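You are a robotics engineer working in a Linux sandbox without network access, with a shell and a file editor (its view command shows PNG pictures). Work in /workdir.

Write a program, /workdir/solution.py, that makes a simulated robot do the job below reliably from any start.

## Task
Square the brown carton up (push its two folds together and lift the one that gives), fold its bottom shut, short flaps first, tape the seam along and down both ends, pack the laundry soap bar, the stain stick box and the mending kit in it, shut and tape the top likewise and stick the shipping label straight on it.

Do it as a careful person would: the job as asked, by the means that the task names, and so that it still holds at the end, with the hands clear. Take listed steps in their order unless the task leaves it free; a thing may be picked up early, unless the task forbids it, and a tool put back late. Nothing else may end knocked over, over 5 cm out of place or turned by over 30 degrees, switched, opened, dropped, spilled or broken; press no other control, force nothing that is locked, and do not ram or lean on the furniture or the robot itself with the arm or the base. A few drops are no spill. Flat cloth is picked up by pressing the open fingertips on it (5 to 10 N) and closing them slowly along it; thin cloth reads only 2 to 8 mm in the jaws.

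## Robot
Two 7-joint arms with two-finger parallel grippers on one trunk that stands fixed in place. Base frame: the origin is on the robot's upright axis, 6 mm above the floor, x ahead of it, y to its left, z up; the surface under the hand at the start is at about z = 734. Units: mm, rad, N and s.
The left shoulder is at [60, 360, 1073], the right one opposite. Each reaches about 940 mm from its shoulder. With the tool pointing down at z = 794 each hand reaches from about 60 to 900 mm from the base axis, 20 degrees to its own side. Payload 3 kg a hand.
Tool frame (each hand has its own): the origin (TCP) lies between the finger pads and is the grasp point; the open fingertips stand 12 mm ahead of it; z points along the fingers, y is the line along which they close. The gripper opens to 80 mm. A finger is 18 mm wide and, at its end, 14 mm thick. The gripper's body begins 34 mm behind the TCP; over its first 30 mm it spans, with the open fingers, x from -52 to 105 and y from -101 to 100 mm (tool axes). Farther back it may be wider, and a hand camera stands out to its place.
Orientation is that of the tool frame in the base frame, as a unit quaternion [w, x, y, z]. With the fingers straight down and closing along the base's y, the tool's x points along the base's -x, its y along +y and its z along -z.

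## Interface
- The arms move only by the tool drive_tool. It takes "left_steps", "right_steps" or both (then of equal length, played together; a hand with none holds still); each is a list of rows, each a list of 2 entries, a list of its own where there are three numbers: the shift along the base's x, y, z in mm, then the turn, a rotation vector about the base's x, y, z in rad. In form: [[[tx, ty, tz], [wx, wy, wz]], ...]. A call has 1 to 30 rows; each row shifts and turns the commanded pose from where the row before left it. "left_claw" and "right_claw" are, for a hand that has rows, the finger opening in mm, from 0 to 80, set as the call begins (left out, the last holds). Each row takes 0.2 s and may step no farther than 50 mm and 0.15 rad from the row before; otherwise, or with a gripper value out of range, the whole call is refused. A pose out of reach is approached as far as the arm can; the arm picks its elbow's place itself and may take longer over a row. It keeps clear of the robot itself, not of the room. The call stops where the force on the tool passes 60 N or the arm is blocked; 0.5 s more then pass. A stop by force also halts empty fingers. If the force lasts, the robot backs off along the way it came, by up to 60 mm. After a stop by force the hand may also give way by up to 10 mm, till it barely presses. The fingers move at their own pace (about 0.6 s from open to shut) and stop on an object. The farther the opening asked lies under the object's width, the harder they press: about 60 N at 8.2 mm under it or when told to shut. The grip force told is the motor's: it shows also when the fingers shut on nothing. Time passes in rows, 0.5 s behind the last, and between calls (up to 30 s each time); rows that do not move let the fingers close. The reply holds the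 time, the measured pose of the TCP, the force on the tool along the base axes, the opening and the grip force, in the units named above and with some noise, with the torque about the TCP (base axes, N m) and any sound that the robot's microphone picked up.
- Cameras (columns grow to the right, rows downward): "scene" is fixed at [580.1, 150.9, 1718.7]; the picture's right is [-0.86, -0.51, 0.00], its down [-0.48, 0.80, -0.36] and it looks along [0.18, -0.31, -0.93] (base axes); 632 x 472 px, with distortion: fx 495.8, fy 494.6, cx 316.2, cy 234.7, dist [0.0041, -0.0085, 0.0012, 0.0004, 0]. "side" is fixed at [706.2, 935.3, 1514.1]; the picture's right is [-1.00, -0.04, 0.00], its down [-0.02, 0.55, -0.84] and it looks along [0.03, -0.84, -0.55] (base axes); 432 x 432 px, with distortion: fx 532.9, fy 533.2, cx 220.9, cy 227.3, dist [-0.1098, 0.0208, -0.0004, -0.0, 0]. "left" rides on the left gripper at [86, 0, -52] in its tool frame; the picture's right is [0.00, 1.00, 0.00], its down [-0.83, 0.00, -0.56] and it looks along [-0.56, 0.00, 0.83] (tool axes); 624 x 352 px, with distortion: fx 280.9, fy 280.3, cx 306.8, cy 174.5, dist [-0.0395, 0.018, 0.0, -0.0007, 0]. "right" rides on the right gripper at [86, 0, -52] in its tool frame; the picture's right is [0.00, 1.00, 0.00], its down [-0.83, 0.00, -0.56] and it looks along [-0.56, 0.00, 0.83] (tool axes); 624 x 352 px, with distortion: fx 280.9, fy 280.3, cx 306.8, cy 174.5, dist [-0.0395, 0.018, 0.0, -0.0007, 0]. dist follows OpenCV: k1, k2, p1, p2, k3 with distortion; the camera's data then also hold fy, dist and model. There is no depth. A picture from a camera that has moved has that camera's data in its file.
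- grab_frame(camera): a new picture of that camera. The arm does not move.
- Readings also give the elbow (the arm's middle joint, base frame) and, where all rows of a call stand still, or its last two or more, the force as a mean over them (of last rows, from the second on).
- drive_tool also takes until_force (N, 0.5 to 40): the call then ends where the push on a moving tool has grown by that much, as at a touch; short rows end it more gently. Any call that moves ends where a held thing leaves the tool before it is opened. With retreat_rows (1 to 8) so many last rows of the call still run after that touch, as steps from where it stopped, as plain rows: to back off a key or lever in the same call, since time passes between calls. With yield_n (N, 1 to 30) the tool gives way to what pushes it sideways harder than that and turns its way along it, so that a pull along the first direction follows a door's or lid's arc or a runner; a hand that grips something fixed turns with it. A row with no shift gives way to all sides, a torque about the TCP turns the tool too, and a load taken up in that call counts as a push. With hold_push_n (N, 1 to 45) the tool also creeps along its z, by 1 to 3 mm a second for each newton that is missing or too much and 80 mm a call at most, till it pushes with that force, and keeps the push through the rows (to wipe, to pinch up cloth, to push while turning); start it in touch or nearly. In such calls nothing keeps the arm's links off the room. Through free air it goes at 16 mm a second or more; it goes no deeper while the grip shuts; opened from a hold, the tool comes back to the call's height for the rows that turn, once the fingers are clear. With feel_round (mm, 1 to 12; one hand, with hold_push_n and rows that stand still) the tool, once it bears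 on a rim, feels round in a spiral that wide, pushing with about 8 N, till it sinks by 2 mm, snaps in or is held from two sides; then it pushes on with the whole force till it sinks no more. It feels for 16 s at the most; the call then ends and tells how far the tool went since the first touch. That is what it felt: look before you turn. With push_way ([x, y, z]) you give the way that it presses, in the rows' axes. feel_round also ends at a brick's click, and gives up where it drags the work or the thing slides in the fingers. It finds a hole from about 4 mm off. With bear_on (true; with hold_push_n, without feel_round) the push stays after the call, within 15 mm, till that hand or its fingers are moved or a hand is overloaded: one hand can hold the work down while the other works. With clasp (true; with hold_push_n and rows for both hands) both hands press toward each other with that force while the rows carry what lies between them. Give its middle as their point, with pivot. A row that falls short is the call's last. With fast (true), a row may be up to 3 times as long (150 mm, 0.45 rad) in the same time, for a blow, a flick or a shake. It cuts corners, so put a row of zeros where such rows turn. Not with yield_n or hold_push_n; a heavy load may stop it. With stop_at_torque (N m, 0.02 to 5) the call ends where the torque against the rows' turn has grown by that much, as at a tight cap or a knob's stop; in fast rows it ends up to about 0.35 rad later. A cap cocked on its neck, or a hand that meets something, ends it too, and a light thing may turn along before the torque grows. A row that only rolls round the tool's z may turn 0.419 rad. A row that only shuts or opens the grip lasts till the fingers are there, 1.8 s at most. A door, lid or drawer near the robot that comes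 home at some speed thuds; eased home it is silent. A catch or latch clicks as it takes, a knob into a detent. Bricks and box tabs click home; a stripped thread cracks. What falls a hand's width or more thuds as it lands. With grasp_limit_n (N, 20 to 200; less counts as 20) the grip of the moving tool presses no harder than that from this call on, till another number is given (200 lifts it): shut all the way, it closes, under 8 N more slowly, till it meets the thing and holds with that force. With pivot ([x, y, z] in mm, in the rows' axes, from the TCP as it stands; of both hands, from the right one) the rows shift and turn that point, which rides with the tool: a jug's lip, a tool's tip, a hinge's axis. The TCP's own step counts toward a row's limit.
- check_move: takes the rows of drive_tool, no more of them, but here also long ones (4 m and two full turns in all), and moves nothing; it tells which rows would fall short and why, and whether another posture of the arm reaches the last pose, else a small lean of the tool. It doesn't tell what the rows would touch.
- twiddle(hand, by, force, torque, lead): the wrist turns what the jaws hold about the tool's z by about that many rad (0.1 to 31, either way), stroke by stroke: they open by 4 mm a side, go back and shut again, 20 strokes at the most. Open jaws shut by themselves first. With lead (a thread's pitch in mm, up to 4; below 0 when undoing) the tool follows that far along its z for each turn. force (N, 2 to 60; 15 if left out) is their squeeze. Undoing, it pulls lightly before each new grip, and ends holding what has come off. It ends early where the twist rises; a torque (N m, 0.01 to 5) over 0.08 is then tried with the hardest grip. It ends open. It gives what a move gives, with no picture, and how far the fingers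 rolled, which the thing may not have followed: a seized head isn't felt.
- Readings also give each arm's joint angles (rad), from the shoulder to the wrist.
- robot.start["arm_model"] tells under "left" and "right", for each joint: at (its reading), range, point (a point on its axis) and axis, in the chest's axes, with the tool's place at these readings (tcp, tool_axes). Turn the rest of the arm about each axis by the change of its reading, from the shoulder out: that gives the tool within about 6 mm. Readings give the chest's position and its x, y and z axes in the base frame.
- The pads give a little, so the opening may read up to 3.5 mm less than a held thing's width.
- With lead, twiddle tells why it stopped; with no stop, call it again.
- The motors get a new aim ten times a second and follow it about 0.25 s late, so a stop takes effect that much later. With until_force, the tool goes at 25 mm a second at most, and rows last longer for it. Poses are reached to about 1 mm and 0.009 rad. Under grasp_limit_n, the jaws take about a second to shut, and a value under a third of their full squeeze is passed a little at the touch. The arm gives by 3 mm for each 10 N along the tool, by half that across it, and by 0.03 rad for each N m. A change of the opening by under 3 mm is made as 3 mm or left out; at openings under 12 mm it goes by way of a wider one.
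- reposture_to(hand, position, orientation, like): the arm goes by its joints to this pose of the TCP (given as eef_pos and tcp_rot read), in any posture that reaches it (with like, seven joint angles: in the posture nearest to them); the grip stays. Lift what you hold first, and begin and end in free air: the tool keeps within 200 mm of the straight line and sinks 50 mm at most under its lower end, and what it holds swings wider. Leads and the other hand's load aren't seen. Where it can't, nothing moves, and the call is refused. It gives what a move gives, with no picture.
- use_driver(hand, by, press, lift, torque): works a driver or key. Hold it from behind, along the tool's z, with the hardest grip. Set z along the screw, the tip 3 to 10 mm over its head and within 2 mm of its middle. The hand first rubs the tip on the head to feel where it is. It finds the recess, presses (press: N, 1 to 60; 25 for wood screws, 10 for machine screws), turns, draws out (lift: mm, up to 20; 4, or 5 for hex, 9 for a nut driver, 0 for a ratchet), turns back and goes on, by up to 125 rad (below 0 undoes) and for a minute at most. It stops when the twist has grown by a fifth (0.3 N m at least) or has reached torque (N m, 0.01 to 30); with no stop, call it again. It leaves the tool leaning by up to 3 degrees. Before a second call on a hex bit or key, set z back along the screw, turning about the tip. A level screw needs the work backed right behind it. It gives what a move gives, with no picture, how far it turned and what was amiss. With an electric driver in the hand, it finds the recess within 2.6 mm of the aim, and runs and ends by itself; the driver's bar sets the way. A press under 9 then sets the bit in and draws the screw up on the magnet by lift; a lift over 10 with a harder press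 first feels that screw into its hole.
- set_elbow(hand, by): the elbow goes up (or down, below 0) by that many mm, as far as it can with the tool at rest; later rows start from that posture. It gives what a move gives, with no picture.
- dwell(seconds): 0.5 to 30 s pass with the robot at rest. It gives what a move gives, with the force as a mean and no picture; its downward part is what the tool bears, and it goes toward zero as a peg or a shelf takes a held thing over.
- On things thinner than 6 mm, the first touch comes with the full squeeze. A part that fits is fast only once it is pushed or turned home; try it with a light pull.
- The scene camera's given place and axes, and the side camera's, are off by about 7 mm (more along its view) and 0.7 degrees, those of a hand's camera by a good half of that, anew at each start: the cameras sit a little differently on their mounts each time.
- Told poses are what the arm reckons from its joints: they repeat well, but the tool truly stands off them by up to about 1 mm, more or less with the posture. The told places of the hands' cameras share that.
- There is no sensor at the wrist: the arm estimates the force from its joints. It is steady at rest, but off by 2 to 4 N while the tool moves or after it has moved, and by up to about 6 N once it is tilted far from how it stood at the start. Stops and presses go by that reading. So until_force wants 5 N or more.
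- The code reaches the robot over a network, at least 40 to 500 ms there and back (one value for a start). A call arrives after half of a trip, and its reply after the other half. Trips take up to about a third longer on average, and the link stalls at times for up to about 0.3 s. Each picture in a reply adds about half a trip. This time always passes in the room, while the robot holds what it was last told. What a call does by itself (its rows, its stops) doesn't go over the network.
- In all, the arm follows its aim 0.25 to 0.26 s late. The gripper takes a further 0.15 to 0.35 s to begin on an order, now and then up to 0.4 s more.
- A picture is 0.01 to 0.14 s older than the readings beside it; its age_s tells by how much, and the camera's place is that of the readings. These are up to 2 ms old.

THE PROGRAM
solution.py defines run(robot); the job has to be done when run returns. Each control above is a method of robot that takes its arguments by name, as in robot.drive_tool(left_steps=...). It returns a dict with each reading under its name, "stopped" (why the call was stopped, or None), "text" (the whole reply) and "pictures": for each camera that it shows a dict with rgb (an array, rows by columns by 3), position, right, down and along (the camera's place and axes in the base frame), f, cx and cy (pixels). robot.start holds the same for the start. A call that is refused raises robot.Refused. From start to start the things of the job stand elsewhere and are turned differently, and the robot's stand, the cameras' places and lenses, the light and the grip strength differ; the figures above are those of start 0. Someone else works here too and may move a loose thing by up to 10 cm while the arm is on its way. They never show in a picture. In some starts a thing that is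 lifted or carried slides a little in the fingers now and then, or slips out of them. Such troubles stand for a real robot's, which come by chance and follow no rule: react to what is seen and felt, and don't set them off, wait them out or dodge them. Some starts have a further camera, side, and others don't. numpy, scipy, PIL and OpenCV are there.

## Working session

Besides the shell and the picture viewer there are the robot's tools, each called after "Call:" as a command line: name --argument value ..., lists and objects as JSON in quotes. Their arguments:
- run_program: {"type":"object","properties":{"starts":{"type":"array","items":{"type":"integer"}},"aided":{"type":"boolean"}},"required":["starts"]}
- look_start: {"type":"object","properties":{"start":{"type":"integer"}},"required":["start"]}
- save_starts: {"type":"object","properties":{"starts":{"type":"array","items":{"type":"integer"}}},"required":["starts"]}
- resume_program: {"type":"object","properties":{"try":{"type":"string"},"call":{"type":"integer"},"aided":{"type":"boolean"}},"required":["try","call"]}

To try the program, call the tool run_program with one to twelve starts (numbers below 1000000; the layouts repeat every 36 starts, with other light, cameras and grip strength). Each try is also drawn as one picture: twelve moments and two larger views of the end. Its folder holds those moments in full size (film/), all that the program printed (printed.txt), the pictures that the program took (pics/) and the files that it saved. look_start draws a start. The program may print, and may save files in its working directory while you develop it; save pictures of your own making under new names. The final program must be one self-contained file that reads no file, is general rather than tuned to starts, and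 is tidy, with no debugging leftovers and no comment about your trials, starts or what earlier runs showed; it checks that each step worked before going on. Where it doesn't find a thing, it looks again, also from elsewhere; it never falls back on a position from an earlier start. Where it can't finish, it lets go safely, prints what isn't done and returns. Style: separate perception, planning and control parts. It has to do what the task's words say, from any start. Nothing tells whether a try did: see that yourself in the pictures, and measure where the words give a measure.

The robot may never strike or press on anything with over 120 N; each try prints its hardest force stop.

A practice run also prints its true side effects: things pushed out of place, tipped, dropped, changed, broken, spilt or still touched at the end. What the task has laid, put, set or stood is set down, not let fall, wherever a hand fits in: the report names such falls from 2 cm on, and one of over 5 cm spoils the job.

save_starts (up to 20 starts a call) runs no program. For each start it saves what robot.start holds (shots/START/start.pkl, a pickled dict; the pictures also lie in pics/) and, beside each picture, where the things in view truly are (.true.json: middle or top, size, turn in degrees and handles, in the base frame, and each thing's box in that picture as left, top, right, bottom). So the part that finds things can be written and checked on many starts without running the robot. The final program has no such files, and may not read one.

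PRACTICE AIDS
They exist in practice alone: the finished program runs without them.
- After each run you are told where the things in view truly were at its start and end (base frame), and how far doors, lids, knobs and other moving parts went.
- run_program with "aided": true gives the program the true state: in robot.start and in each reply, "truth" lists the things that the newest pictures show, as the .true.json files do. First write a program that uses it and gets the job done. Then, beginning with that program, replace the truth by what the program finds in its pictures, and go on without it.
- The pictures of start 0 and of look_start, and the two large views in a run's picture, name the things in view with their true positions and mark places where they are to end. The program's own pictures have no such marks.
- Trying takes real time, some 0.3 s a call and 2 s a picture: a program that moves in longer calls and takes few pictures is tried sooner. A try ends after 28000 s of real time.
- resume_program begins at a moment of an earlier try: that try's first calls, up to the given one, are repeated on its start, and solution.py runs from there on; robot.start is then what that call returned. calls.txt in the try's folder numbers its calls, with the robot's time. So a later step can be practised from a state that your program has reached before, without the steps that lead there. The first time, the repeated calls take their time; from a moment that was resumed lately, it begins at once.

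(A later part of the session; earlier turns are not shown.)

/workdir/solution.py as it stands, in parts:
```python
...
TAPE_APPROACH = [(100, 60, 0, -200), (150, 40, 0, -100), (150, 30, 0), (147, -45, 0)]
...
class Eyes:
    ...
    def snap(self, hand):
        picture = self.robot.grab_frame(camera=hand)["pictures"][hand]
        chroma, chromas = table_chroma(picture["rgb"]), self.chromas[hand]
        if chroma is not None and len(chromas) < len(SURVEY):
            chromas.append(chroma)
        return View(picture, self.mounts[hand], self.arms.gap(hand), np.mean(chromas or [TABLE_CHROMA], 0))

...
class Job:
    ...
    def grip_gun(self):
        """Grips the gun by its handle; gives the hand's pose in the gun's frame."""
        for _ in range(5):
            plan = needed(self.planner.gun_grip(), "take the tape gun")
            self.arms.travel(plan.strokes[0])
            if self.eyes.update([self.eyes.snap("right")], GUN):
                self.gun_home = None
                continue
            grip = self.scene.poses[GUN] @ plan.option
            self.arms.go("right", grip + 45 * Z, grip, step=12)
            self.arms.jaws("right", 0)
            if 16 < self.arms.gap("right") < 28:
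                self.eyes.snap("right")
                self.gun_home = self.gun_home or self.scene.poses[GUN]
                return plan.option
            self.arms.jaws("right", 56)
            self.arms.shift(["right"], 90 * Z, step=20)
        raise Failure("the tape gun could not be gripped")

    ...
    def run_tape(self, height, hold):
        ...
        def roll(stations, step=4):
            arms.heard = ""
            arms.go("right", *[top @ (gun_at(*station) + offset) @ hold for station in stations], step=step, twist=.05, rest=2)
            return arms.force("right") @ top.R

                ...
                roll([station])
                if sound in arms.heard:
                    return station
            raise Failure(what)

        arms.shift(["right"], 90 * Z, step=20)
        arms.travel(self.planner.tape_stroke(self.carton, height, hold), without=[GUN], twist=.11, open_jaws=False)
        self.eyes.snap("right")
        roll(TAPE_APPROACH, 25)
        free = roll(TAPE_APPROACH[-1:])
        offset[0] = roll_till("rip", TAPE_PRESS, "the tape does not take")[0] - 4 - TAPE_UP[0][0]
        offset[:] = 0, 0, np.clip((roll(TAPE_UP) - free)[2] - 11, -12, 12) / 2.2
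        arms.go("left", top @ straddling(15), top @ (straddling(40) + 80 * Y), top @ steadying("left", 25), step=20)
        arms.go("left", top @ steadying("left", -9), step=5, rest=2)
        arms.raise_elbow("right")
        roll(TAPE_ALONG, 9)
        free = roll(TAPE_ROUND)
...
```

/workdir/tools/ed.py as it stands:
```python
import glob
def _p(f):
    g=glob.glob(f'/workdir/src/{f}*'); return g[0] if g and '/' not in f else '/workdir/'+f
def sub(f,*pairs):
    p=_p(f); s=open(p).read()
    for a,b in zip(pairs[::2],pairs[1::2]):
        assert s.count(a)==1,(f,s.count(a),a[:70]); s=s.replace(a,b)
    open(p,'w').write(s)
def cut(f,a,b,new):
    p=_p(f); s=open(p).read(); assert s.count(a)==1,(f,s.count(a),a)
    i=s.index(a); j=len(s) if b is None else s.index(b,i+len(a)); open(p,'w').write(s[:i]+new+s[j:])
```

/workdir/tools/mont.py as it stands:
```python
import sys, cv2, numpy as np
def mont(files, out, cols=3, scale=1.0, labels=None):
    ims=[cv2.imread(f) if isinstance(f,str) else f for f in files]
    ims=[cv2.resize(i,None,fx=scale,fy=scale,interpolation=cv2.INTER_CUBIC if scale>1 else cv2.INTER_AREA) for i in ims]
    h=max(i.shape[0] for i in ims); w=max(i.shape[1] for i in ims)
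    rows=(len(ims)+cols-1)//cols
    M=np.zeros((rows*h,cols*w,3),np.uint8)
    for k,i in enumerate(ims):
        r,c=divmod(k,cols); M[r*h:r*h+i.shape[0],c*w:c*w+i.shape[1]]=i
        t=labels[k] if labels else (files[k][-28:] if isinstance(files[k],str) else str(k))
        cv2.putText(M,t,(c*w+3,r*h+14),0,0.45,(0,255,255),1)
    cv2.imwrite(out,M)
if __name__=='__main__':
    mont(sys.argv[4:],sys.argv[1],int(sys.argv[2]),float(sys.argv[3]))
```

```bash
cd /workdir && ./py - <<'E'
from ed import *
sub('40_job', '''                self.eyes.snap("right")
                self.gun_home = self.gun_home''', '''                self.gun_home = self.gun_home''',
'''        self.eyes.snap("right")
        roll(TAPE_APPROACH, 25)''', '''        roll(TAPE_APPROACH, 25)''')
E
grep -n "def held_label" -A28 src/10_vision.py; ./build; python3 -m py_compile solution.py && echo ok
```

```text
386:def held_label(root, views):
387-    """How a held label is shifted and turned from root, where its drooping body should begin; None if unseen."""
388-    def model(values):
389-        body = root @ flat(values[0], values[1], 0, values[2]) @ Pose(0 * X, turn(Y * values[3]))
390-        return [Part("label", body(block((0, LABEL_WIDE), (-LABEL_WIDE / 2, LABEL_WIDE / 2), [0])))]
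391-
392-    found = fit(model, (0, 0, 0, .25), vec(3, 3, .1, .1), views, (14, 9, 5, 3))
393-    return flat(*found.values[:2], 0, found.values[2]) if filled(model(found.values), views) > 0 else None
394-
395-
396-def laid_label(views, carton):
397-    """The label's pose on the shut carton, or None."""
398-    guesses = [(*carton(x, y, 0)[:2], carton.yaw) for x in (-30, 0, 30) for y in (-44, 0, 44)]
399-    return locate([LABEL_PART], guesses, views, carton.p[2] + SHUT_HEIGHT, least=.4)
400-
401-
402-def calibrate(views, mounts, carton, table, height_doubt):
403-    """Fits the cameras' mounts, in place, so that all views agree on the flat carton; gives its pose."""
404-    def model(values):
405-        for mount, error in zip(mounts, values[4:].reshape(-1, 6)):
406-            mount[:] = error
407-        return placed(PARTS[CARTON], values, values[3])
408-
409-    spreads = np.r_[15, 15, .1, height_doubt, np.tile((3, 3, 4, .006, .006, .006), len(mounts))]
410-    values = fit(model, np.r_[carton.p[:2], carton.yaw, table, np.zeros(6 * len(mounts))], spreads, views, (16, 9, 5, 3)).values
411-    model(values)
412-    return flat(values[0], values[1], values[3], values[2])
413-
414-
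ok
```

Call:
run_program --starts '[0,3,4,7,8,9,10,11]' --aided true

```text
start 0: the program ran to its end; ended at 365 s after 132 calls; force stops 0; side effects: none; picture: runs/063_start0/film.png
truly, at the start (base frame, mm): brown carton middle [716.0, -137.0, 735.0], turned -95.0 degrees; laundry soap bar middle [659.0, 50.0, 751.0], turned -174.0 degrees; brown carton inside top [671.0, -133.0, 822.0], turned -95.0 degrees; stain stick box middle [668.0, 144.0, 752.0], turned 12.0 degrees; mending kit middle [778.0, 85.0, 748.0], turned -120.0 degrees; shipping label middle [893.0, 109.0, 809.0], turned -104.0 degrees; brown carton back bottom flap middle [607.0, -297.0, 745.0], turned to 0.0 degrees (shut 90.0, open 0.0); brown carton front bottom flap middle [622.0, -128.0, 735.0], turned to 0.0 degrees (shut 90.0, open 0.0); brown carton left bottom flap middle [629.0, -94.0, 742.0], turned to 0.0 degrees (shut 90.0, open 0.0); brown carton back wall middle [700.0, -306.0, 745.0], turned to 178.0 degrees (shut 90.0, open 0.0); brown carton left wall middle [719.0, -102.0, 742.0], turned to 2.0 degrees (shut 90.0, open 0.0); brown carton back top flap middle [794.0, -314.0, 745.0], turned to 0.0 degrees (shut 90.0, open 0.0); brown carton front top flap middle [809.0, -145.0, 735.0], turned to 0.0 degrees (shut 90.0, open 0.0)
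truly, at the end (base frame, mm): brown carton middle [671.0, -223.0, 870.0], turned -10.0 degrees; laundry soap bar middle [659.0, 50.0, 751.0], turned -174.0 degrees; brown carton inside top [686.0, -137.0, 915.0], turned -10.0 degrees; stain stick box middle [668.0, 144.0, 752.0], turned 12.0 degrees; mending kit middle [778.0, 85.0, 748.0], turned -120.0 degrees; shipping label middle [893.0, 109.0, 809.0], turned -104.0 degrees; brown carton left bottom flap middle [612.0, -125.0, 916.0], turned to 91.2 degrees (shut 90.0, open 0.0); brown carton front bottom flap middle [677.0, -189.0, 947.0], turned to 53.4 degrees (shut 90.0, open 0.0); brown carton back bottom flap middle [702.0, -87.0, 947.0], turned to 53.4 degrees (shut 90.0, open 0.0); brown carton left wall middle [569.0, -115.0, 870.0], turned to 88.0 degrees (shut 90.0, open 0.0); brown carton right bottom flap middle [767.0, -151.0, 916.0], turned to 90.7 degrees (shut 90.0, open 0.0); brown carton back wall middle [708.0, -53.0, 870.0], turned to 92.0 degrees (shut 90.0, open 0.0); brown carton left top flap middle [569.0, -115.0, 780.0], turned to -0.0 degrees (shut 90.0, open 0.0); brown carton right wall middle [809.0, -160.0, 870.0], turned to 88.0 degrees (shut 90.0, open 0.0); brown carton front top flap middle [671.0, -222.0, 776.0], turned to 1.2 degrees (shut 90.0, open 0.0); brown carton back top flap middle [708.0, -53.0, 776.0], turned to 0.0 degrees (shut 90.0, open 0.0)
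truly, parts that move: brown carton back bottom flap turns from 90 (shut) to 0 (open) degrees: 0 at the start, -0.3 to 90.3 on the way, 53.4 at the end; brown carton front bottom flap turns from 90 (shut) to 0 (open) degrees: 0 at the start, 0 to 90.3 on the way, 53.4 at the end; brown carton left bottom flap turns from 90 (shut) to 0 (open) degrees: 0 at the start, 0 to 152.1 on the way, 91.2 at the end; brown carton back wall turns from 90 (shut) to 0 (open) degrees: 178 at the start, 45 to 178 on the way, 92 at the end; brown carton left wall turns from 90 (shut) to 0 (open) degrees: 2 at the start, 2 to 135 on the way, 88 at the end; brown carton back top flap turns from 90 (shut) to 0 (open) degrees: 0 at the start, -0.5 to 0.7 on the way, 0 at the end; brown carton front top flap turns from 90 (shut) to 0 (open) degrees: 0 at the start, -0.2 to 1.7 on the way, 1.2 at the end; brown carton right bottom flap turns from 90 (shut) to 0 (open) degrees: -0 at the start, -0 to 151.2 on the way, 90.7 at the end
FAILED step 5 call 132: FellShort a hand fell short of its goal sim 365s real 336s

start 3: the program ran to its end; ended at 388 s after 122 calls; force stops 0; side effects: none; picture: runs/063_start3/film.png
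truly, at the start (base frame, mm): brown carton middle [733.0, -156.0, 733.0], turned -93.0 degrees; laundry soap bar middle [771.0, 35.0, 748.0], turned -1.0 degrees; brown carton inside top [688.0, -153.0, 820.0], turned -93.0 degrees; stain stick box middle [643.0, 35.0, 749.0], turned 3.0 degrees; mending kit middle [716.0, 131.0, 745.0], turned -55.0 degrees; shipping label middle [920.0, 140.0, 806.0], turned -70.0 degrees; brown carton back bottom flap middle [630.0, -320.0, 743.0], turned to 0.0 degrees (shut 90.0, open 0.0); brown carton right bottom flap middle [632.0, -356.0, 736.0], turned to -0.0 degrees (shut 90.0, open 0.0); brown carton front bottom flap middle [639.0, -151.0, 733.0], turned to 0.0 degrees (shut 90.0, open 0.0); brown carton left bottom flap middle [645.0, -116.0, 740.0], turned to 0.0 degrees (shut 90.0, open 0.0); brown carton back wall middle [724.0, -325.0, 743.0], turned to 178.0 degrees (shut 90.0, open 0.0); brown carton right wall middle [722.0, -361.0, 736.0], turned to 2.0 degrees (shut 90.0, open 0.0); brown carton left wall middle [735.0, -121.0, 740.0], turned to 2.0 degrees (shut 90.0, open 0.0); label feeder middle [945.0, 149.0, 769.0], turned -70.0 degrees
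truly, at the end (base frame, mm): brown carton middle [679.0, -200.0, 868.0], turned -10.0 degrees; laundry soap bar middle [771.0, 35.0, 748.0], turned -1.0 degrees; brown carton inside top [695.0, -114.0, 912.0], turned -10.0 degrees; stain stick box middle [643.0, 35.0, 749.0], turned 3.0 degrees; mending kit middle [716.0, 131.0, 745.0], turned -55.0 degrees; shipping label middle [920.0, 140.0, 806.0], turned -70.0 degrees; brown carton left bottom flap middle [620.0, -102.0, 914.0], turned to 90.2 degrees (shut 90.0, open 0.0); brown carton front bottom flap middle [686.0, -166.0, 944.0], turned to 53.4 degrees (shut 90.0, open 0.0); brown carton back bottom flap middle [711.0, -64.0, 944.0], turned to 53.4 degrees (shut 90.0, open 0.0); brown carton left wall middle [578.0, -93.0, 868.0], turned to 87.7 degrees (shut 90.0, open 0.0); brown carton right bottom flap middle [776.0, -127.0, 914.0], turned to 91.0 degrees (shut 90.0, open 0.0); brown carton back wall middle [717.0, -30.0, 868.0], turned to 92.3 degrees (shut 90.0, open 0.0); brown carton left top flap middle [578.0, -93.0, 778.0], turned to -0.0 degrees (shut 90.0, open 0.0); brown carton right wall middle [818.0, -137.0, 868.0], turned to 87.7 degrees (shut 90.0, open 0.0); brown carton front top flap middle [680.0, -199.0, 774.0], turned to 1.2 degrees (shut 90.0, open 0.0); brown carton back top flap middle [717.0, -30.0, 774.0], turned to 0.2 degrees (shut 90.0, open 0.0)
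truly, parts that move: brown carton back bottom flap turns from 90 (shut) to 0 (open) degrees: 0 at the start, -0.4 to 90.3 on the way, 53.4 at the end; brown carton right bottom flap turns from 90 (shut) to 0 (open) degrees: -0 at the start, -0 to 151.4 on the way, 91 at the end; brown carton front bottom flap turns from 90 (shut) to 0 (open) degrees: 0 at the start, 0 to 90.3 on the way, 53.4 at the end; brown carton left bottom flap turns from 90 (shut) to 0 (open) degrees: 0 at the start, 0 to 150 on the way, 90.2 at the end; brown carton back wall turns from 90 (shut) to 0 (open) degrees: 178 at the start, 45 to 178 on the way, 92.3 at the end; brown carton right wall turns from 90 (shut) to 0 (open) degrees: 2 at the start, 2 to 135 on the way, 87.7 at the end; brown carton left wall turns from 90 (shut) to 0 (open) degrees: 2 at the start, 2 to 135 on the way, 87.7 at the end; brown carton right top flap turns from 90 (shut) to 0 (open) degrees: -0 at the start, -0 to -0 on the way, 0 at the end
FAILED step 5 call 122: FellShort a hand fell short of its goal sim 388s real 363s

start 4: the program ran to its end; ended at 1237 s after 515 calls; force stops 0; side effects: none; picture: runs/063_start4/film.png
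truly, at the start (base frame, mm): brown carton middle [639.0, -221.0, 748.0], turned -103.0 degrees; laundry soap bar middle [577.0, -14.0, 763.0], turned 161.0 degrees; brown carton inside top [596.0, -211.0, 835.0], turned -103.0 degrees; stain stick box middle [554.0, 94.0, 764.0], turned 159.0 degrees; mending kit middle [661.0, 114.0, 760.0], turned -93.0 degrees; shipping label middle [759.0, 27.0, 822.0], turned -103.0 degrees; brown carton back bottom flap middle [510.0, -366.0, 758.0], turned to 0.0 degrees (shut 90.0, open 0.0); brown carton front bottom flap middle [548.0, -200.0, 748.0], turned to 0.0 degrees (shut 90.0, open 0.0); brown carton left bottom flap middle [559.0, -167.0, 755.0], turned to 0.0 degrees (shut 90.0, open 0.0); brown carton back wall middle [601.0, -387.0, 758.0], turned to 178.0 degrees (shut 90.0, open 0.0); brown carton right bottom flap middle [505.0, -401.0, 751.0], turned to -0.0 degrees (shut 90.0, open 0.0); brown carton left wall middle [647.0, -187.0, 755.0], turned to 2.0 degrees (shut 90.0, open 0.0); brown carton right wall middle [593.0, -421.0, 751.0], turned to 2.0 degrees (shut 90.0, open 0.0); brown carton back top flap middle [692.0, -408.0, 758.0], turned to 0.0 degrees (shut 90.0, open 0.0); brown carton front top flap middle [730.0, -242.0, 748.0], turned to 0.0 degrees (shut 90.0, open 0.0); brown carton left top flap middle [735.0, -207.0, 755.0], turned to 0.0 degrees (shut 90.0, open 0.0)
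truly, at the end (base frame, mm): brown carton middle [636.0, -204.0, 799.0], turned 0.0 degrees; laundry soap bar middle [616.0, -312.0, 769.0], turned 90.0 degrees; brown carton inside top [635.0, -291.0, 754.0], turned 0.0 degrees; stain stick box middle [663.0, -324.0, 770.0], turned 90.0 degrees; mending kit middle [632.0, -331.0, 801.0], turned 92.0 degrees; shipping label middle [638.0, -244.0, 853.0], turned -90.0 degrees; brown carton left top flap middle [559.0, -289.0, 843.0], turned to 92.8 degrees (shut 90.0, open 0.0); brown carton back top flap middle [641.0, -335.0, 849.0], turned to 90.2 degrees (shut 90.0, open 0.0); brown carton left wall middle [516.0, -290.0, 799.0], turned to 87.8 degrees (shut 90.0, open 0.0); brown carton back wall middle [641.0, -378.0, 799.0], turned to 92.2 degrees (shut 90.0, open 0.0)
truly, parts that move: brown carton back bottom flap turns from 90 (shut) to 0 (open) degrees: 0 at the start, -0.3 to 90.3 on the way, 90 at the end; brown carton front bottom flap turns from 90 (shut) to 0 (open) degrees: 0 at the start, 0 to 90.3 on the way, 90 at the end; brown carton left bottom flap turns from 90 (shut) to 0 (open) degrees: 0 at the start, 0 to 151.3 on the way, 89.7 at the end; brown carton back wall turns from 90 (shut) to 0 (open) degrees: 178 at the start, 45 to 178 on the way, 92.2 at the end; brown carton right bottom flap turns from 90 (shut) to 0 (open) degrees: -0 at the start, -0 to 152.7 on the way, 89.7 at the end; brown carton left wall turns from 90 (shut) to 0 (open) degrees: 2 at the start, 2 to 135 on the way, 87.8 at the end; brown carton right wall turns from 90 (shut) to 0 (open) degrees: 2 at the start, 2 to 135 on the way, 87.8 at the end; brown carton back top flap turns from 90 (shut) to 0 (open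) degrees: 0 at the start, 0 to 90.3 on the way, 90.2 at the end
ALL DONE sim 1237s real 1191s

start 7: the program ran to its end; ended at 61 s after 30 calls; force stops 0; side effects: none; picture: runs/063_start7/film.png
truly, at the start (base frame, mm): brown carton middle [540.0, -236.0, 735.0], turned -87.0 degrees; laundry soap bar middle [470.0, -1.0, 751.0], turned 158.0 degrees; brown carton inside top [495.0, -238.0, 822.0], turned -87.0 degrees; stain stick box middle [527.0, 77.0, 752.0], turned 177.0 degrees; mending kit middle [616.0, -24.0, 748.0], turned -24.0 degrees; shipping label middle [791.0, -1.0, 809.0], turned -83.0 degrees; brown carton left bottom flap middle [448.0, -205.0, 742.0], turned to 0.0 degrees (shut 90.0, open 0.0); brown carton front bottom flap middle [446.0, -240.0, 735.0], turned to 0.0 degrees (shut 90.0, open 0.0); brown carton left wall middle [538.0, -200.0, 742.0], turned to 2.0 degrees (shut 90.0, open 0.0); brown carton back bottom flap middle [454.0, -410.0, 745.0], turned to 0.0 degrees (shut 90.0, open 0.0); brown carton back wall middle [548.0, -405.0, 745.0], turned to 178.0 degrees (shut 90.0, open 0.0); brown carton left top flap middle [628.0, -196.0, 742.0], turned to 0.0 degrees (shut 90.0, open 0.0); brown carton front top flap middle [634.0, -231.0, 735.0], turned to 0.0 degrees (shut 90.0, open 0.0); brown carton back top flap middle [642.0, -401.0, 745.0], turned to 0.0 degrees (shut 90.0, open 0.0); label feeder middle [817.0, 2.0, 771.0], turned -83.0 degrees
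truly, at the end (base frame, mm): brown carton middle [508.0, -219.0, 735.0], turned -78.0 degrees; laundry soap bar middle [470.0, -1.0, 751.0], turned 158.0 degrees; brown carton inside top [464.0, -228.0, 822.0], turned -78.0 degrees; stain stick box middle [527.0, 77.0, 752.0], turned 177.0 degrees; mending kit middle [616.0, -24.0, 748.0], turned -24.0 degrees; shipping label middle [791.0, -1.0, 809.0], turned -83.0 degrees; brown carton left wall middle [501.0, -185.0, 742.0], turned to 2.0 degrees (shut 90.0, open 0.0); brown carton back wall middle [542.0, -386.0, 745.0], turned to 178.0 degrees (shut 90.0, open 0.0); brown carton front top flap middle [600.0, -201.0, 735.0], turned to 0.0 degrees (shut 90.0, open 0.0); brown carton front bottom flap middle [416.0, -238.0, 735.0], turned to 0.0 degrees (shut 90.0, open 0.0); brown carton left top flap middle [589.0, -167.0, 742.0], turned to 0.0 degrees (shut 90.0, open 0.0); brown carton left bottom flap middle [413.0, -203.0, 742.0], turned to 0.0 degrees (shut 90.0, open 0.0); brown carton back top flap middle [634.0, -367.0, 745.0], turned to 0.0 degrees (shut 90.0, open 0.0); brown carton back bottom flap middle [450.0, -405.0, 745.0], turned to 0.0 degrees (shut 90.0, open 0.0); blue tape gun middle [607.0, -587.0, 763.0], turned 6.0 degrees; label feeder middle [817.0, 2.0, 771.0], turned -83.0 degrees
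truly, parts that move: brown carton left bottom flap turns from 90 (shut) to 0 (open) degrees: 0 at the start, 0 to 0 on the way, 0 at the end; brown carton front bottom flap turns from 90 (shut) to 0 (open) degrees: 0 at the start, 0 to 0 on the way, 0 at the end; brown carton left wall turns from 90 (shut) to 0 (open) degrees: 2 at the start, 2 to 2 on the way, 2 at the end; brown carton back bottom flap turns from 90 (shut) to 0 (open) degrees: 0 at the start, 0 to 0 on the way, 0 at the end; brown carton back wall turns from 90 (shut) to 0 (open) degrees: 178 at the start, 178 to 178 on the way, 178 at the end; brown carton left top flap turns from 90 (shut) to 0 (open) degrees: 0 at the start, 0 to 0 on the way, 0 at the end; brown carton front top flap turns from 90 (shut) to 0 (open) degrees: 0 at the start, 0 to 0 on the way, 0 at the end; brown carton back top flap turns from 90 (shut) to 0 (open) degrees: 0 at the start, 0 to 0 on the way, 0 at the end
FAILED step 1 call 30: FellShort a hand fell short of its goal sim 61s real 60s

start 8: the program ran to its end; ended at 1521 s after 616 calls; force stops 0; side effects: none; picture: runs/063_start8/film.png
truly, at the start (base frame, mm): brown carton middle [600.0, -112.0, 741.0], turned -70.0 degrees; laundry soap bar middle [608.0, 75.0, 756.0], turned -8.0 degrees; brown carton inside top [559.0, -127.0, 828.0], turned -70.0 degrees; stain stick box middle [502.0, 192.0, 757.0], turned -120.0 degrees; mending kit middle [597.0, 182.0, 753.0], turned -89.0 degrees; shipping label middle [736.0, 168.0, 814.0], turned -90.0 degrees; brown carton left bottom flap middle [504.0, -110.0, 748.0], turned to 0.0 degrees (shut 90.0, open 0.0); brown carton front bottom flap middle [513.0, -145.0, 741.0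], turned to 0.0 degrees (shut 90.0, open 0.0); label feeder middle [762.0, 168.0, 777.0], turned -90.0 degrees; brown carton left wall middle [588.0, -79.0, 748.0], turned to 2.0 degrees (shut 90.0, open 0.0); brown carton back bottom flap middle [572.0, -304.0, 751.0], turned to 0.0 degrees (shut 90.0, open 0.0); brown carton back wall middle [660.0, -271.0, 751.0], turned to 178.0 degrees (shut 90.0, open 0.0); brown carton left top flap middle [672.0, -48.0, 748.0], turned to 0.0 degrees (shut 90.0, open 0.0); brown carton right bottom flap middle [588.0, -335.0, 744.0], turned to -0.0 degrees (shut 90.0, open 0.0); brown carton front top flap middle [688.0, -79.0, 741.0], turned to 0.0 degrees (shut 90.0, open 0.0); brown carton back top flap middle [748.0, -238.0, 751.0], turned to 0.0 degrees (shut 90.0, open 0.0)
truly, at the end (base frame, mm): brown carton middle [598.0, -344.0, 792.0], turned -170.0 degrees; laundry soap bar middle [599.0, -232.0, 762.0], turned 100.0 degrees; brown carton inside top [584.0, -259.0, 747.0], turned -170.0 degrees; stain stick box middle [552.0, -229.0, 763.0], turned 100.0 degrees; mending kit middle [580.0, -217.0, 794.0], turned -80.0 degrees; shipping label middle [574.0, -215.0, 844.0], turned -80.0 degrees; brown carton right top flap middle [505.0, -271.0, 836.0], turned to 92.7 degrees (shut 90.0, open 0.0); brown carton front top flap middle [591.0, -302.0, 842.0], turned to 90.3 degrees (shut 90.0, open 0.0); brown carton right wall middle [463.0, -279.0, 792.0], turned to 89.3 degrees (shut 90.0, open 0.0); blue tape gun middle [662.0, -534.0, 768.0], turned 19.0 degrees
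truly, parts that move: brown carton left bottom flap turns from 90 (shut) to 0 (open) degrees: 0 at the start, 0 to 151.4 on the way, 89.7 at the end; brown carton front bottom flap turns from 90 (shut) to 0 (open) degrees: 0 at the start, 0 to 90.5 on the way, 90 at the end; brown carton left wall turns from 90 (shut) to 0 (open) degrees: 2 at the start, 2 to 135 on the way, 89.3 at the end; brown carton back bottom flap turns from 90 (shut) to 0 (open) degrees: 0 at the start, 0 to 90.5 on the way, 90 at the end; brown carton back wall turns from 90 (shut) to 0 (open) degrees: 178 at the start, 45 to 178 on the way, 90.7 at the end; brown carton left top flap turns from 90 (shut) to 0 (open) degrees: 0 at the start, 0 to 150.4 on the way, 91 at the end; brown carton right bottom flap turns from 90 (shut) to 0 (open) degrees: -0 at the start, -0 to 154.2 on the way, 89.7 at the end; brown carton front top flap turns from 90 (shut) to 0 (open) degrees: 0 at the start, -0.8 to 90.4 on the way, 90.3 at the end
ALL DONE sim 1521s real 1352s

start 9: the program ran to its end; ended at 1497 s after 639 calls; force stops 0; side effects: none; picture: runs/063_start9/film.png
truly, at the start (base frame, mm): brown carton middle [779.0, -244.0, 745.0], turned -98.0 degrees; laundry soap bar middle [642.0, -48.0, 760.0], turned 124.0 degrees; brown carton inside top [734.0, -237.0, 831.0], turned -98.0 degrees; stain stick box middle [631.0, 48.0, 761.0], turned -7.0 degrees; mending kit middle [745.0, -24.0, 757.0], turned -82.0 degrees; shipping label middle [837.0, 18.0, 818.0], turned -95.0 degrees; brown carton front bottom flap middle [686.0, -230.0, 745.0], turned to 0.0 degrees (shut 90.0, open 0.0); brown carton left bottom flap middle [695.0, -196.0, 752.0],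 turned to 0.0 degrees (shut 90.0, open 0.0); brown carton back bottom flap middle [661.0, -398.0, 755.0], turned to 0.0 degrees (shut 90.0, open 0.0); brown carton right bottom flap middle [660.0, -434.0, 748.0], turned to -0.0 degrees (shut 90.0, open 0.0); label feeder middle [863.0, 16.0, 780.0], turned -95.0 degrees; brown carton left wall middle [784.0, -209.0, 752.0], turned to 2.0 degrees (shut 90.0, open 0.0)
truly, at the end (base frame, mm): brown carton middle [645.0, -344.0, 795.0], turned 179.0 degrees; laundry soap bar middle [665.0, -229.0, 766.0], turned 91.0 degrees; brown carton inside top [646.0, -258.0, 751.0], turned 179.0 degrees; stain stick box middle [618.0, -226.0, 767.0], turned 91.0 degrees; mending kit middle [647.0, -218.0, 798.0], turned -88.0 degrees; shipping label middle [638.0, -212.0, 848.0], turned -90.0 degrees
truly, parts that move: brown carton front bottom flap turns from 90 (shut) to 0 (open) degrees: 0 at the start, -0.1 to 90.3 on the way, 90 at the end; brown carton left bottom flap turns from 90 (shut) to 0 (open) degrees: 0 at the start, 0 to 152.8 on the way, 89.7 at the end; brown carton back bottom flap turns from 90 (shut) to 0 (open) degrees: 0 at the start, 0 to 90.3 on the way, 90 at the end; brown carton right bottom flap turns from 90 (shut) to 0 (open) degrees: -0 at the start, -0 to 151 on the way, 89.7 at the end; brown carton left wall turns from 90 (shut) to 0 (open) degrees: 2 at the start, 2 to 135 on the way, 87.8 at the end; brown carton right wall turns from 90 (shut) to 0 (open) degrees: 2 at the start, 2 to 135 on the way, 87.8 at the end; brown carton back wall turns from 90 (shut) to 0 (open) degrees: 178 at the start, 45 to 178 on the way, 92.2 at the end; brown carton right top flap turns from 90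 (shut) to 0 (open) degrees: -0 at the start, -0 to 150.7 on the way, 90.4 at the end
ALL DONE sim 1497s real 1324s

start 10: the program ran to its end; ended at 36 s after 15 calls; force stops 0; side effects: none; picture: runs/063_start10/film.png
truly, at the start (base frame, mm): brown carton middle [715.0, -168.0, 743.0], turned -89.0 degrees; laundry soap bar middle [786.0, 20.0, 758.0], turned 3.0 degrees; brown carton inside top [670.0, -169.0, 830.0], turned -89.0 degrees; stain stick box middle [601.0, 137.0, 759.0], turned 2.0 degrees; mending kit middle [624.0, 56.0, 755.0], turned 157.0 degrees; shipping label middle [812.0, 120.0, 816.0], turned -88.0 degrees; brown carton back bottom flap middle [625.0, -340.0, 753.0], turned to 0.0 degrees (shut 90.0, open 0.0); label feeder middle [838.0, 121.0, 779.0], turned -88.0 degrees; brown carton front bottom flap middle [621.0, -170.0, 743.0], turned to 0.0 degrees (shut 90.0, open 0.0); brown carton right bottom flap middle [630.0, -375.0, 746.0], turned to -0.0 degrees (shut 90.0, open 0.0); brown carton left bottom flap middle [624.0, -135.0, 750.0], turned to 0.0 degrees (shut 90.0, open 0.0); brown carton back wall middle [719.0, -338.0, 753.0], turned to 178.0 degrees (shut 90.0, open 0.0); brown carton right wall middle [720.0, -373.0, 746.0], turned to 2.0 degrees (shut 90.0, open 0.0); brown carton left wall middle [714.0, -133.0, 750.0], turned to 2.0 degrees (shut 90.0, open 0.0); brown carton back top flap middle [813.0, -335.0, 753.0], turned to 0.0 degrees (shut 90.0, open 0.0); brown carton right top flap middle [810.0, -371.0, 746.0], turned to -0.0 degrees (shut 90.0, open 0.0)
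truly, at the end (base frame, mm): brown carton middle [715.0, -168.0, 743.0], turned -89.0 degrees; laundry soap bar middle [786.0, 20.0, 758.0], turned 3.0 degrees; brown carton inside top [670.0, -169.0, 830.0], turned -89.0 degrees; stain stick box middle [601.0, 137.0, 759.0], turned 2.0 degrees; mending kit middle [624.0, 56.0, 755.0], turned 157.0 degrees; shipping label middle [812.0, 120.0, 816.0], turned -88.0 degrees; brown carton left bottom flap middle [624.0, -135.0, 750.0], turned to 0.0 degrees (shut 90.0, open 0.0); brown carton front bottom flap middle [621.0, -170.0, 743.0], turned to 0.0 degrees (shut 90.0, open 0.0); brown carton left wall middle [714.0, -133.0, 750.0], turned to 2.0 degrees (shut 90.0, open 0.0); brown carton back bottom flap middle [625.0, -340.0, 753.0], turned to 0.0 degrees (shut 90.0, open 0.0); brown carton left top flap middle [804.0, -130.0, 750.0], turned to 0.0 degrees (shut 90.0, open 0.0); brown carton front top flap middle [809.0, -165.0, 743.0], turned to 0.0 degrees (shut 90.0, open 0.0); brown carton right bottom flap middle [630.0, -375.0, 746.0], turned to -0.0 degrees (shut 90.0, open 0.0); brown carton back wall middle [719.0, -338.0, 753.0], turned to 178.0 degrees (shut 90.0, open 0.0); label feeder middle [838.0, 121.0, 779.0], turned -88.0 degrees; brown carton right wall middle [720.0, -373.0, 746.0], turned to 2.0 degrees (shut 90.0, open 0.0)
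truly, parts that move: brown carton back bottom flap turns from 90 (shut) to 0 (open) degrees: 0 at the start, 0 to 0 on the way, 0 at the end; brown carton front bottom flap turns from 90 (shut) to 0 (open) degrees: 0 at the start, 0 to 0 on the way, 0 at the end; brown carton right bottom flap turns from 90 (shut) to 0 (open) degrees: -0 at the start, -0 to -0 on the way, -0 at the end; brown carton left bottom flap turns from 90 (shut) to 0 (open) degrees: 0 at the start, 0 to 0 on the way, 0 at the end; brown carton back wall turns from 90 (shut) to 0 (open) degrees: 178 at the start, 178 to 178 on the way, 178 at the end; brown carton right wall turns from 90 (shut) to 0 (open) degrees: 2 at the start, 2 to 2 on the way, 2 at the end; brown carton left wall turns from 90 (shut) to 0 (open) degrees: 2 at the start, 2 to 2 on the way, 2 at the end; brown carton back top flap turns from 90 (shut) to 0 (open) degrees: 0 at the start, 0 to 0 on the way, 0 at the end
FAILED step 0 call 15: FellShort a hand fell short of its goal sim 36s real 32s

start 11: the program ran to its end; ended at 1385 s after 645 calls; force stops 0; side effects: none; picture: runs/063_start11/film.png
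truly, at the start (base frame, mm): brown carton middle [604.0, -43.0, 746.0], turned -86.0 degrees; laundry soap bar middle [576.0, 127.0, 761.0], turned -13.0 degrees; brown carton inside top [559.0, -46.0, 833.0], turned -86.0 degrees; stain stick box middle [504.0, 231.0, 762.0], turned 4.0 degrees; mending kit middle [605.0, 246.0, 758.0], turned 79.0 degrees; shipping label middle [716.0, 220.0, 819.0], turned -86.0 degrees; brown carton back bottom flap middle [522.0, -219.0, 756.0], turned to 0.0 degrees (shut 90.0, open 0.0); brown carton back wall middle [616.0, -213.0, 756.0], turned to 178.0 degrees (shut 90.0, open 0.0); brown carton front bottom flap middle [510.0, -50.0, 746.0], turned to 0.0 degrees (shut 90.0, open 0.0); brown carton right bottom flap middle [528.0, -254.0, 749.0], turned to -0.0 degrees (shut 90.0, open 0.0); brown carton left bottom flap middle [512.0, -14.0, 753.0], turned to 0.0 degrees (shut 90.0, open 0.0); label feeder middle [742.0, 222.0, 782.0], turned -86.0 degrees; brown carton right wall middle [618.0, -248.0, 749.0], turned to 2.0 degrees (shut 90.0, open 0.0); brown carton left wall middle [601.0, -8.0, 753.0], turned to 2.0 degrees (shut 90.0, open 0.0); brown carton back top flap middle [709.0, -206.0, 756.0], turned to 0.0 degrees (shut 90.0, open 0.0); brown carton right top flap middle [708.0, -241.0, 749.0], turned to -0.0 degrees (shut 90.0, open 0.0)
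truly, at the end (base frame, mm): brown carton middle [669.0, -224.0, 797.0], turned -179.0 degrees; laundry soap bar middle [693.0, -112.0, 767.0], turned 90.0 degrees; brown carton inside top [668.0, -138.0, 752.0], turned -179.0 degrees; stain stick box middle [646.0, -104.0, 768.0], turned -90.0 degrees; mending kit middle [676.0, -96.0, 799.0], turned 89.0 degrees; shipping label middle [668.0, -93.0, 849.0], turned -89.0 degrees; blue tape gun middle [659.0, -477.0, 773.0], turned 14.0 degrees
truly, parts that move: brown carton back bottom flap turns from 90 (shut) to 0 (open) degrees: 0 at the start, 0 to 90.3 on the way, 90 at the end; brown carton back wall turns from 90 (shut) to 0 (open) degrees: 178 at the start, 45 to 178 on the way, 88.4 at the end; brown carton front bottom flap turns from 90 (shut) to 0 (open) degrees: 0 at the start, 0 to 90.3 on the way, 90 at the end; brown carton right bottom flap turns from 90 (shut) to 0 (open) degrees: -0 at the start, -0 to 151.8 on the way, 89.7 at the end; brown carton left bottom flap turns from 90 (shut) to 0 (open) degrees: 0 at the start, 0 to 151.6 on the way, 89.7 at the end; brown carton right wall turns from 90 (shut) to 0 (open) degrees: 2 at the start, 2 to 135 on the way, 91.6 at the end; brown carton left wall turns from 90 (shut) to 0 (open) degrees: 2 at the start, 2 to 135 on the way, 91.6 at the end; brown carton back top flap turns from 90 (shut) to 0 (open) degrees: 0 at the start, -0.2 to 90.3 on the way, 90.2 at the end
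ALL DONE sim 1385s real 1259s
```

```bash
cd /workdir && for r in 063_start10 063_start7 063_start0 063_start3; do echo "== $r"; grep -v "^ *G " runs/$r/log.txt | grep -B14 -A3 -m1 '!!' | cut -c1-260; done
```

```text
== 063_start10
[6] 11s travel<survey  |l 520,4,1040 F-1,-0,-1 g80.0 q0.4,0.3,0.3,1.8,-0.1,1.3,-0.1 |r 519,-475,1040 F0,1,1 g80.0 q0.0,-0.1,-0.2,2.3,-0.2,1.1,-0.9
[7] snap<survey PIC left carto:715,-168,743/-89 soap:786,20,758/3 stick:601,137,759/2 kit:624,56,755/157 label:812,120,816/-88 tape:732,-575,770/12 bw=178 lw=2 rw=2
[8] snap<survey PIC right carto:715,-168,743/-89 soap:786,20,758/3 stick:601,137,759/2 kit:624,56,755/157 label:812,120,816/-88 tape:732,-575,770/12 bw=178 lw=2 rw=2
[9] 14s _cross<travel  |l 640,-26,1041 F0,0,-1 g80.0 q0.3,0.5,0.4,1.5,-0.2,1.2,-0.8 |r 639,-446,1040 F-1,4,0 g80.0 q0.1,0.1,-0.2,2.0,0.0,1.0,-1.7
[10] 16s travel<survey  |l 640,-26,1040 F0,-0,-1 g80.0 q0.3,0.5,0.4,1.5,-0.2,1.2,-0.8 |r 639,-446,1040 F-0,3,0 g80.0 q0.1,0.1,-0.2,2.0,0.0,1.0,-1.6
[11] snap<survey PIC left carto:715,-168,743/-89 soap:786,20,758/3 stick:601,137,759/2 kit:624,56,755/157 label:812,120,816/-88 tape:732,-575,770/12 bw=178 lw=2 rw=2
[12] snap<survey PIC right carto:715,-168,743/-89 soap:786,20,758/3 stick:601,137,759/2 kit:624,56,755/157 label:812,120,816/-88 tape:732,-575,770/12 bw=178 lw=2 rw=2
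     calibrate -> 715.8,-167.2,1.3 
     find tape gun -> 730.1,-574.2,12.0 
     find shipping label -> 813.2,118.9,1.9 
     find stain stick box -> 603.0,136.5,2.1 
     find laundry soap bar -> 786.8,18.2,1.9 
     find mending kit -> 625.7,55.8,156.9 
[13] 26s _cross<travel  |r 507,-45,804 F-1,3,2 g14.1 q0.4,0.5,0.2,2.2,-0.2,0.5,0.7 right hand out of reach, approached as far as the arm can: row 17 (row 17: the arm would meet the other arm; short by 27.0 mm and 0.035 rad)
  !! FellShort a hand fell short of its goal
[14] 30s _cross<travel  |r 380,-600,1073 F-4,3,2 g14.1 q0.0,-0.5,-0.6,2.5,-0.3,1.1,-0.4
[15] 36s _cross<travel  |r 507,-68,817 F-3,2,2 g14.1 q0.3,0.4,0.2,2.3,-0.3,0.5,0.8 right hand out of reach, approached as far as the arm can: row 17 (row 17: the arm would meet the other arm; short by 28.0 mm and 0.017 rad)
  !! FellShort a hand fell short of its goal
== 063_start7
     find mending kit -> 615.2,-23.5,156.0 
=== STEP 1 square the carton up call 17 real 36s cpu 10s
     making_room -> (() ([-20.  20.   0.] 0 160)) 
[18] 37s _cross<travel  |l 381,459,1104 F-1,0,0 g80.1 q0.1,-0.7,-0.3,2.6,-0.2,1.2,-0.1 |r 542,-295,800 F-0,-1,1 g50.1 q0.4,0.4,-0.2,2.4,0.2,0.4,-0.1
[19] 39s travel<drag  |l 380,460,1104 F0,0,-0 g80.1 q0.1,-0.7,-0.3,2.6,-0.2,1.2,-0.1 |r 542,-295,800 F-0,-1,1 g50.1 q0.4,0.4,-0.2,2.4,0.2,0.4,-0.1
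[20] 41s drag<make_room  |r 542,-295,763 F-1,-2,0 g50.1 q0.3,0.5,-0.1,2.4,0.3,0.3,-0.1
[21] 42s press<drag  |r 543,-295,761 F1,-2,1 g50.1 q0.3,0.5,-0.1,2.4,0.3,0.3,-0.1
[22] 44s press<drag  |r 542,-295,759 F-0,-3,3 g50.1 q0.3,0.5,-0.1,2.4,0.3,0.3,-0.1
[23] 45s press<drag  |r 542,-295,759 F0,-2,4 g50.1 q0.3,0.5,-0.1,2.4,0.3,0.3,-0.1
[24] 46s press<drag  |r 542,-295,759 F0,-2,5 g50.1 q0.3,0.5,-0.1,2.4,0.3,0.3,-0.1
[25] 47s press<drag  |r 543,-295,758 F-1,-2,7 g49.8 q0.3,0.5,-0.1,2.4,0.2,0.3,-0.1
[26] 48s drag<make_room  |r 522,-277,758 F2,-6,7 g50.4/1.2 q0.4,0.5,-0.1,2.4,0.3,0.2,-0.1
[27] 50s drag<make_room  |r 522,-276,816 F-1,-2,0 g50.1 q0.4,0.3,-0.2,2.5,0.2,0.4,0.0
[28] 54s _cross<travel  |l 388,-53,984 F-1,0,0 g80.1 q0.4,0.1,0.5,2.3,-0.1,0.8,1.0 left hand out of reach, approached as far as the arm can: row 15 (row 15: the arm would meet the other arm; short by 35.0 mm and 0.035 rad)
  !! FellShort a hand fell short of its goal
[29] 57s _cross<travel  |l 380,460,1064 F-1,-1,0 g80.1 q0.0,-0.7,-0.3,2.7,-0.2,1.1,-0.1
[30] 61s _cross<travel  |l 388,-53,981 F-0,0,0 g80.1 q0.4,0.1,0.5,2.3,-0.1,0.8,1.0 left hand out of reach, approached as far as the arm can: row 15 (row 15: the arm would meet the other arm; short by 35.0 mm and 0.035 rad)
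  !! FellShort a hand fell short of its goal
== 063_start0
=== STEP 5 tape the bottom call 120 real 308s cpu 22s
[121] 340s _cross<travel  |l 603,-121,1030 F1,-2,-0 g79.8 q0.5,0.5,0.3,1.5,-0.3,1.0,0.7 |r 381,-600,1159 F-0,-1,-1 g80.0 q-0.3,-0.5,-0.3,2.3,-0.1,1.3,-0.5
[122] 342s travel<hold_flaps_shut  |l 603,-121,1030 F1,-2,-0 g79.8 q0.5,0.5,0.3,1.5,-0.3,1.0,0.7 |r 380,-600,1159 F-0,-0,-1 g80.0 q-0.3,-0.5,-0.3,2.3,-0.1,1.3,-0.5
[123] 344s hold_flaps_shut<tape  |l 603,-122,950 F1,-1,11 g79.2 q0.5,0.6,0.3,1.6,-0.4,0.8,0.8
[124] 347s hold_flaps_shut<tape  |l 603,-124,936 F-3,-2,24 g78.6 q0.5,0.6,0.3,1.6,-0.4,0.8,0.8
[125] 350s _cross<travel  |r 721,-588,854 F1,-1,-0 g56.0 q-0.2,0.7,-0.1,1.6,0.1,0.9,-0.6
[126] 352s travel<grip_gun  |r 720,-588,854 F0,-1,0 g56.0 q-0.2,0.7,-0.1,1.6,0.1,0.8,-0.6
[127] snap<grip_gun PIC right carto:671,-222,870/-11/t90 soap:659,50,751/-174 stick:668,144,752/12 kit:778,85,748/-120 label:893,109,809/-104 tape:757,-561,763/14 bb=90 fb=90 lb=91 rb=91 bw=92 lw=88
     track tape gun -> None 
     find tape gun -> 754.0,-560.5,13.9 
[128] 355s grip_gun<tape  |r 719,-588,764 F1,-2,-0 g56.0 q-0.2,0.9,-0.1,1.5,0.1,0.7,-0.7
[129] 356s jaws<grip_gun  |r 719,-588,764 F0,-2,-1 g22.0/60.0 q-0.2,0.9,-0.1,1.5,0.1,0.7,-0.7
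[130] 358s run_tape<tape  |r 719,-588,854 F0,-1,-3 g22.0/59.8 q-0.2,0.7,-0.1,1.6,0.1,0.8,-0.6
[131] 363s _cross<travel  |r 755,-455,1036 F-2,-0,-2 g0.0/46.2 q-0.3,0.6,0.0,1.4,0.9,1.4,0.5 heard: thud stopped in row 17 (right hand): the held thing left the tool; the commanded pose is now the measured one
  !! Slipped stopped in row 17 (right hand): the held thing left the tool; the commanded pose is now th
[132] 365s tape  |l 603,-124,1025 F-1,-1,-1 g79.8 q0.5,0.5,0.3,1.5,-0.3,0.9,0.7
  !! FellShort a hand fell short of its goal
FAILED step 5 call 132: FellShort a hand fell short of its goal
== 063_start3
=== STEP 5 tape the bottom call 109 real 328s cpu 22s
[110] 356s _cross<travel  |l 616,-98,1028 F-0,1,-1 g80.2 q0.5,0.5,0.3,1.6,-0.3,0.9,0.7 |r 379,-600,1155 F1,-0,1 g80.2 q-0.2,-0.5,-0.3,2.4,-0.2,1.3,-0.5
[111] 358s travel<hold_flaps_shut  |l 615,-98,1026 F-1,1,-1 g80.2 q0.5,0.5,0.3,1.6,-0.3,0.9,0.7 |r 379,-600,1155 F1,-0,1 g80.2 q-0.2,-0.5,-0.3,2.4,-0.2,1.3,-0.5
[112] 360s travel<hold_flaps_shut  |l 613,-99,1027 F1,0,0 g80.2 q0.5,0.5,0.3,1.6,-0.3,0.9,0.7 |r 379,-600,1155 F1,-0,1 g80.2 q-0.2,-0.5,-0.3,2.4,-0.2,1.3,-0.5
[113] 362s hold_flaps_shut<tape  |l 614,-99,948 F-0,-0,8 g79.4 q0.5,0.6,0.3,1.6,-0.3,0.8,0.7
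[114] 365s hold_flaps_shut<tape  |l 614,-100,933 F-3,0,20 g78.7 q0.5,0.6,0.2,1.6,-0.4,0.7,0.7
[115] 370s _cross<travel  |r 856,-594,849 F-2,1,1 g55.9 q-0.3,1.2,-0.0,0.9,0.4,0.9,-1.2
[116] 371s travel<grip_gun  |r 856,-595,849 F-1,1,0 g55.9 q-0.3,1.2,-0.0,0.9,0.4,0.9,-1.2
[117] snap<grip_gun PIC right carto:679,-199,868/-10/t90 soap:771,35,748/-1 stick:643,35,749/3 kit:716,131,745/-55 label:920,140,806/-70 tape:897,-539,760/39 bb=90 fb=90 lb=90 rb=91 bw=92 lw=88
     track tape gun -> 896.4,-542.4,39.6 
[118] 374s grip_gun<tape  |r 859,-596,760 F0,-0,0 g55.9 q-0.3,1.5,0.0,0.5,0.4,1.0,-1.2
[119] 377s jaws<grip_gun  |r 859,-595,760 F-0,1,1 g22.0/37.7 q-0.3,1.5,0.0,0.5,0.4,1.0,-1.2
[120] 380s run_tape<tape  |r 860,-596,849 F-1,1,-4 g22.0/38.0 q-0.3,1.2,-0.0,0.8,0.4,1.0,-1.2
[121] 386s _cross<travel  |r 804,-384,1122 F-0,1,0 g0.0/29.7 q-0.3,0.6,0.0,1.2,1.0,1.4,0.9 heard: thud stopped in row 24 (right hand): the held thing left the tool; the commanded pose is now the measured one
  !! Slipped stopped in row 24 (right hand): the held thing left the tool; the commanded pose is now th
[122] 388s tape  |l 614,-101,1023 F1,-1,-1 g80.2 q0.5,0.5,0.3,1.6,-0.3,0.9,0.7
  !! FellShort a hand fell short of its goal
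FAILED step 5 call 122: FellShort a hand fell short of its goal
```

```bash
cd /workdir && ls runs/063_start0/film | head -20; ./py tools/mont.py /tmp/m.png 2 1 $(ls runs/063_start0/film/* | tail -1) $(ls runs/063_start3/film/* | tail -1); tail -5 runs/063_start3/log.txt | cut -c1-250; grep -n "commanded pose" runs/06*/log.txt | sed 's/.*stopped/stopped/' | cut -c1-110 | sed 's/[0-9]\+/N/g' | sort | uniq -c
```

```text
00_0s.png
01_22s.png
02_42s.png
03_60s.png
04_77s.png
05_97s.png
06_170s.png
07_205s.png
08_243s.png
09_276s.png
10_326s.png
11_365s.png
  File "solution.py", line 1472, in move
    raise FellShort("a hand fell short of its goal")
<run_path>.FellShort: a hand fell short of its goal

AIM {'left': (array([ 613.9, -100.7, 1022.9]), array([ 0.49,  0.49,  0.27,  1.58, -0.29,  0.92,  0.69])), 'right': (array([ 804.2, -383.6, 1121.5]), array([-0.26,  0.62,  0.01,  1.24,  1.03,  1.42,  0.86]))}
      1 stopped in row N (left hand): the force on the tool changed by as much as was asked; the commanded pose now l
      5 stopped in row N (left hand): the force on the tool changed by as much as was asked; the commanded pose now li
      1 stopped in row N (right hand): the force on the tool changed by as much as was asked; the commanded pose now 
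     10 stopped in row N (right hand): the force on the tool changed by as much as was asked; the commanded pose now l
      1 stopped in row N (right hand): the force on the tool passed its limit at N N (the readings are from after th
      2 stopped in row N (right hand): the held thing left the tool; the commanded pose is now th
      3 stopped in row N (right hand): the held thing left the tool; the commanded pose is now the
      5 stopped in row N (right hand): the held thing left the tool; the commanded pose is now the measured one
```

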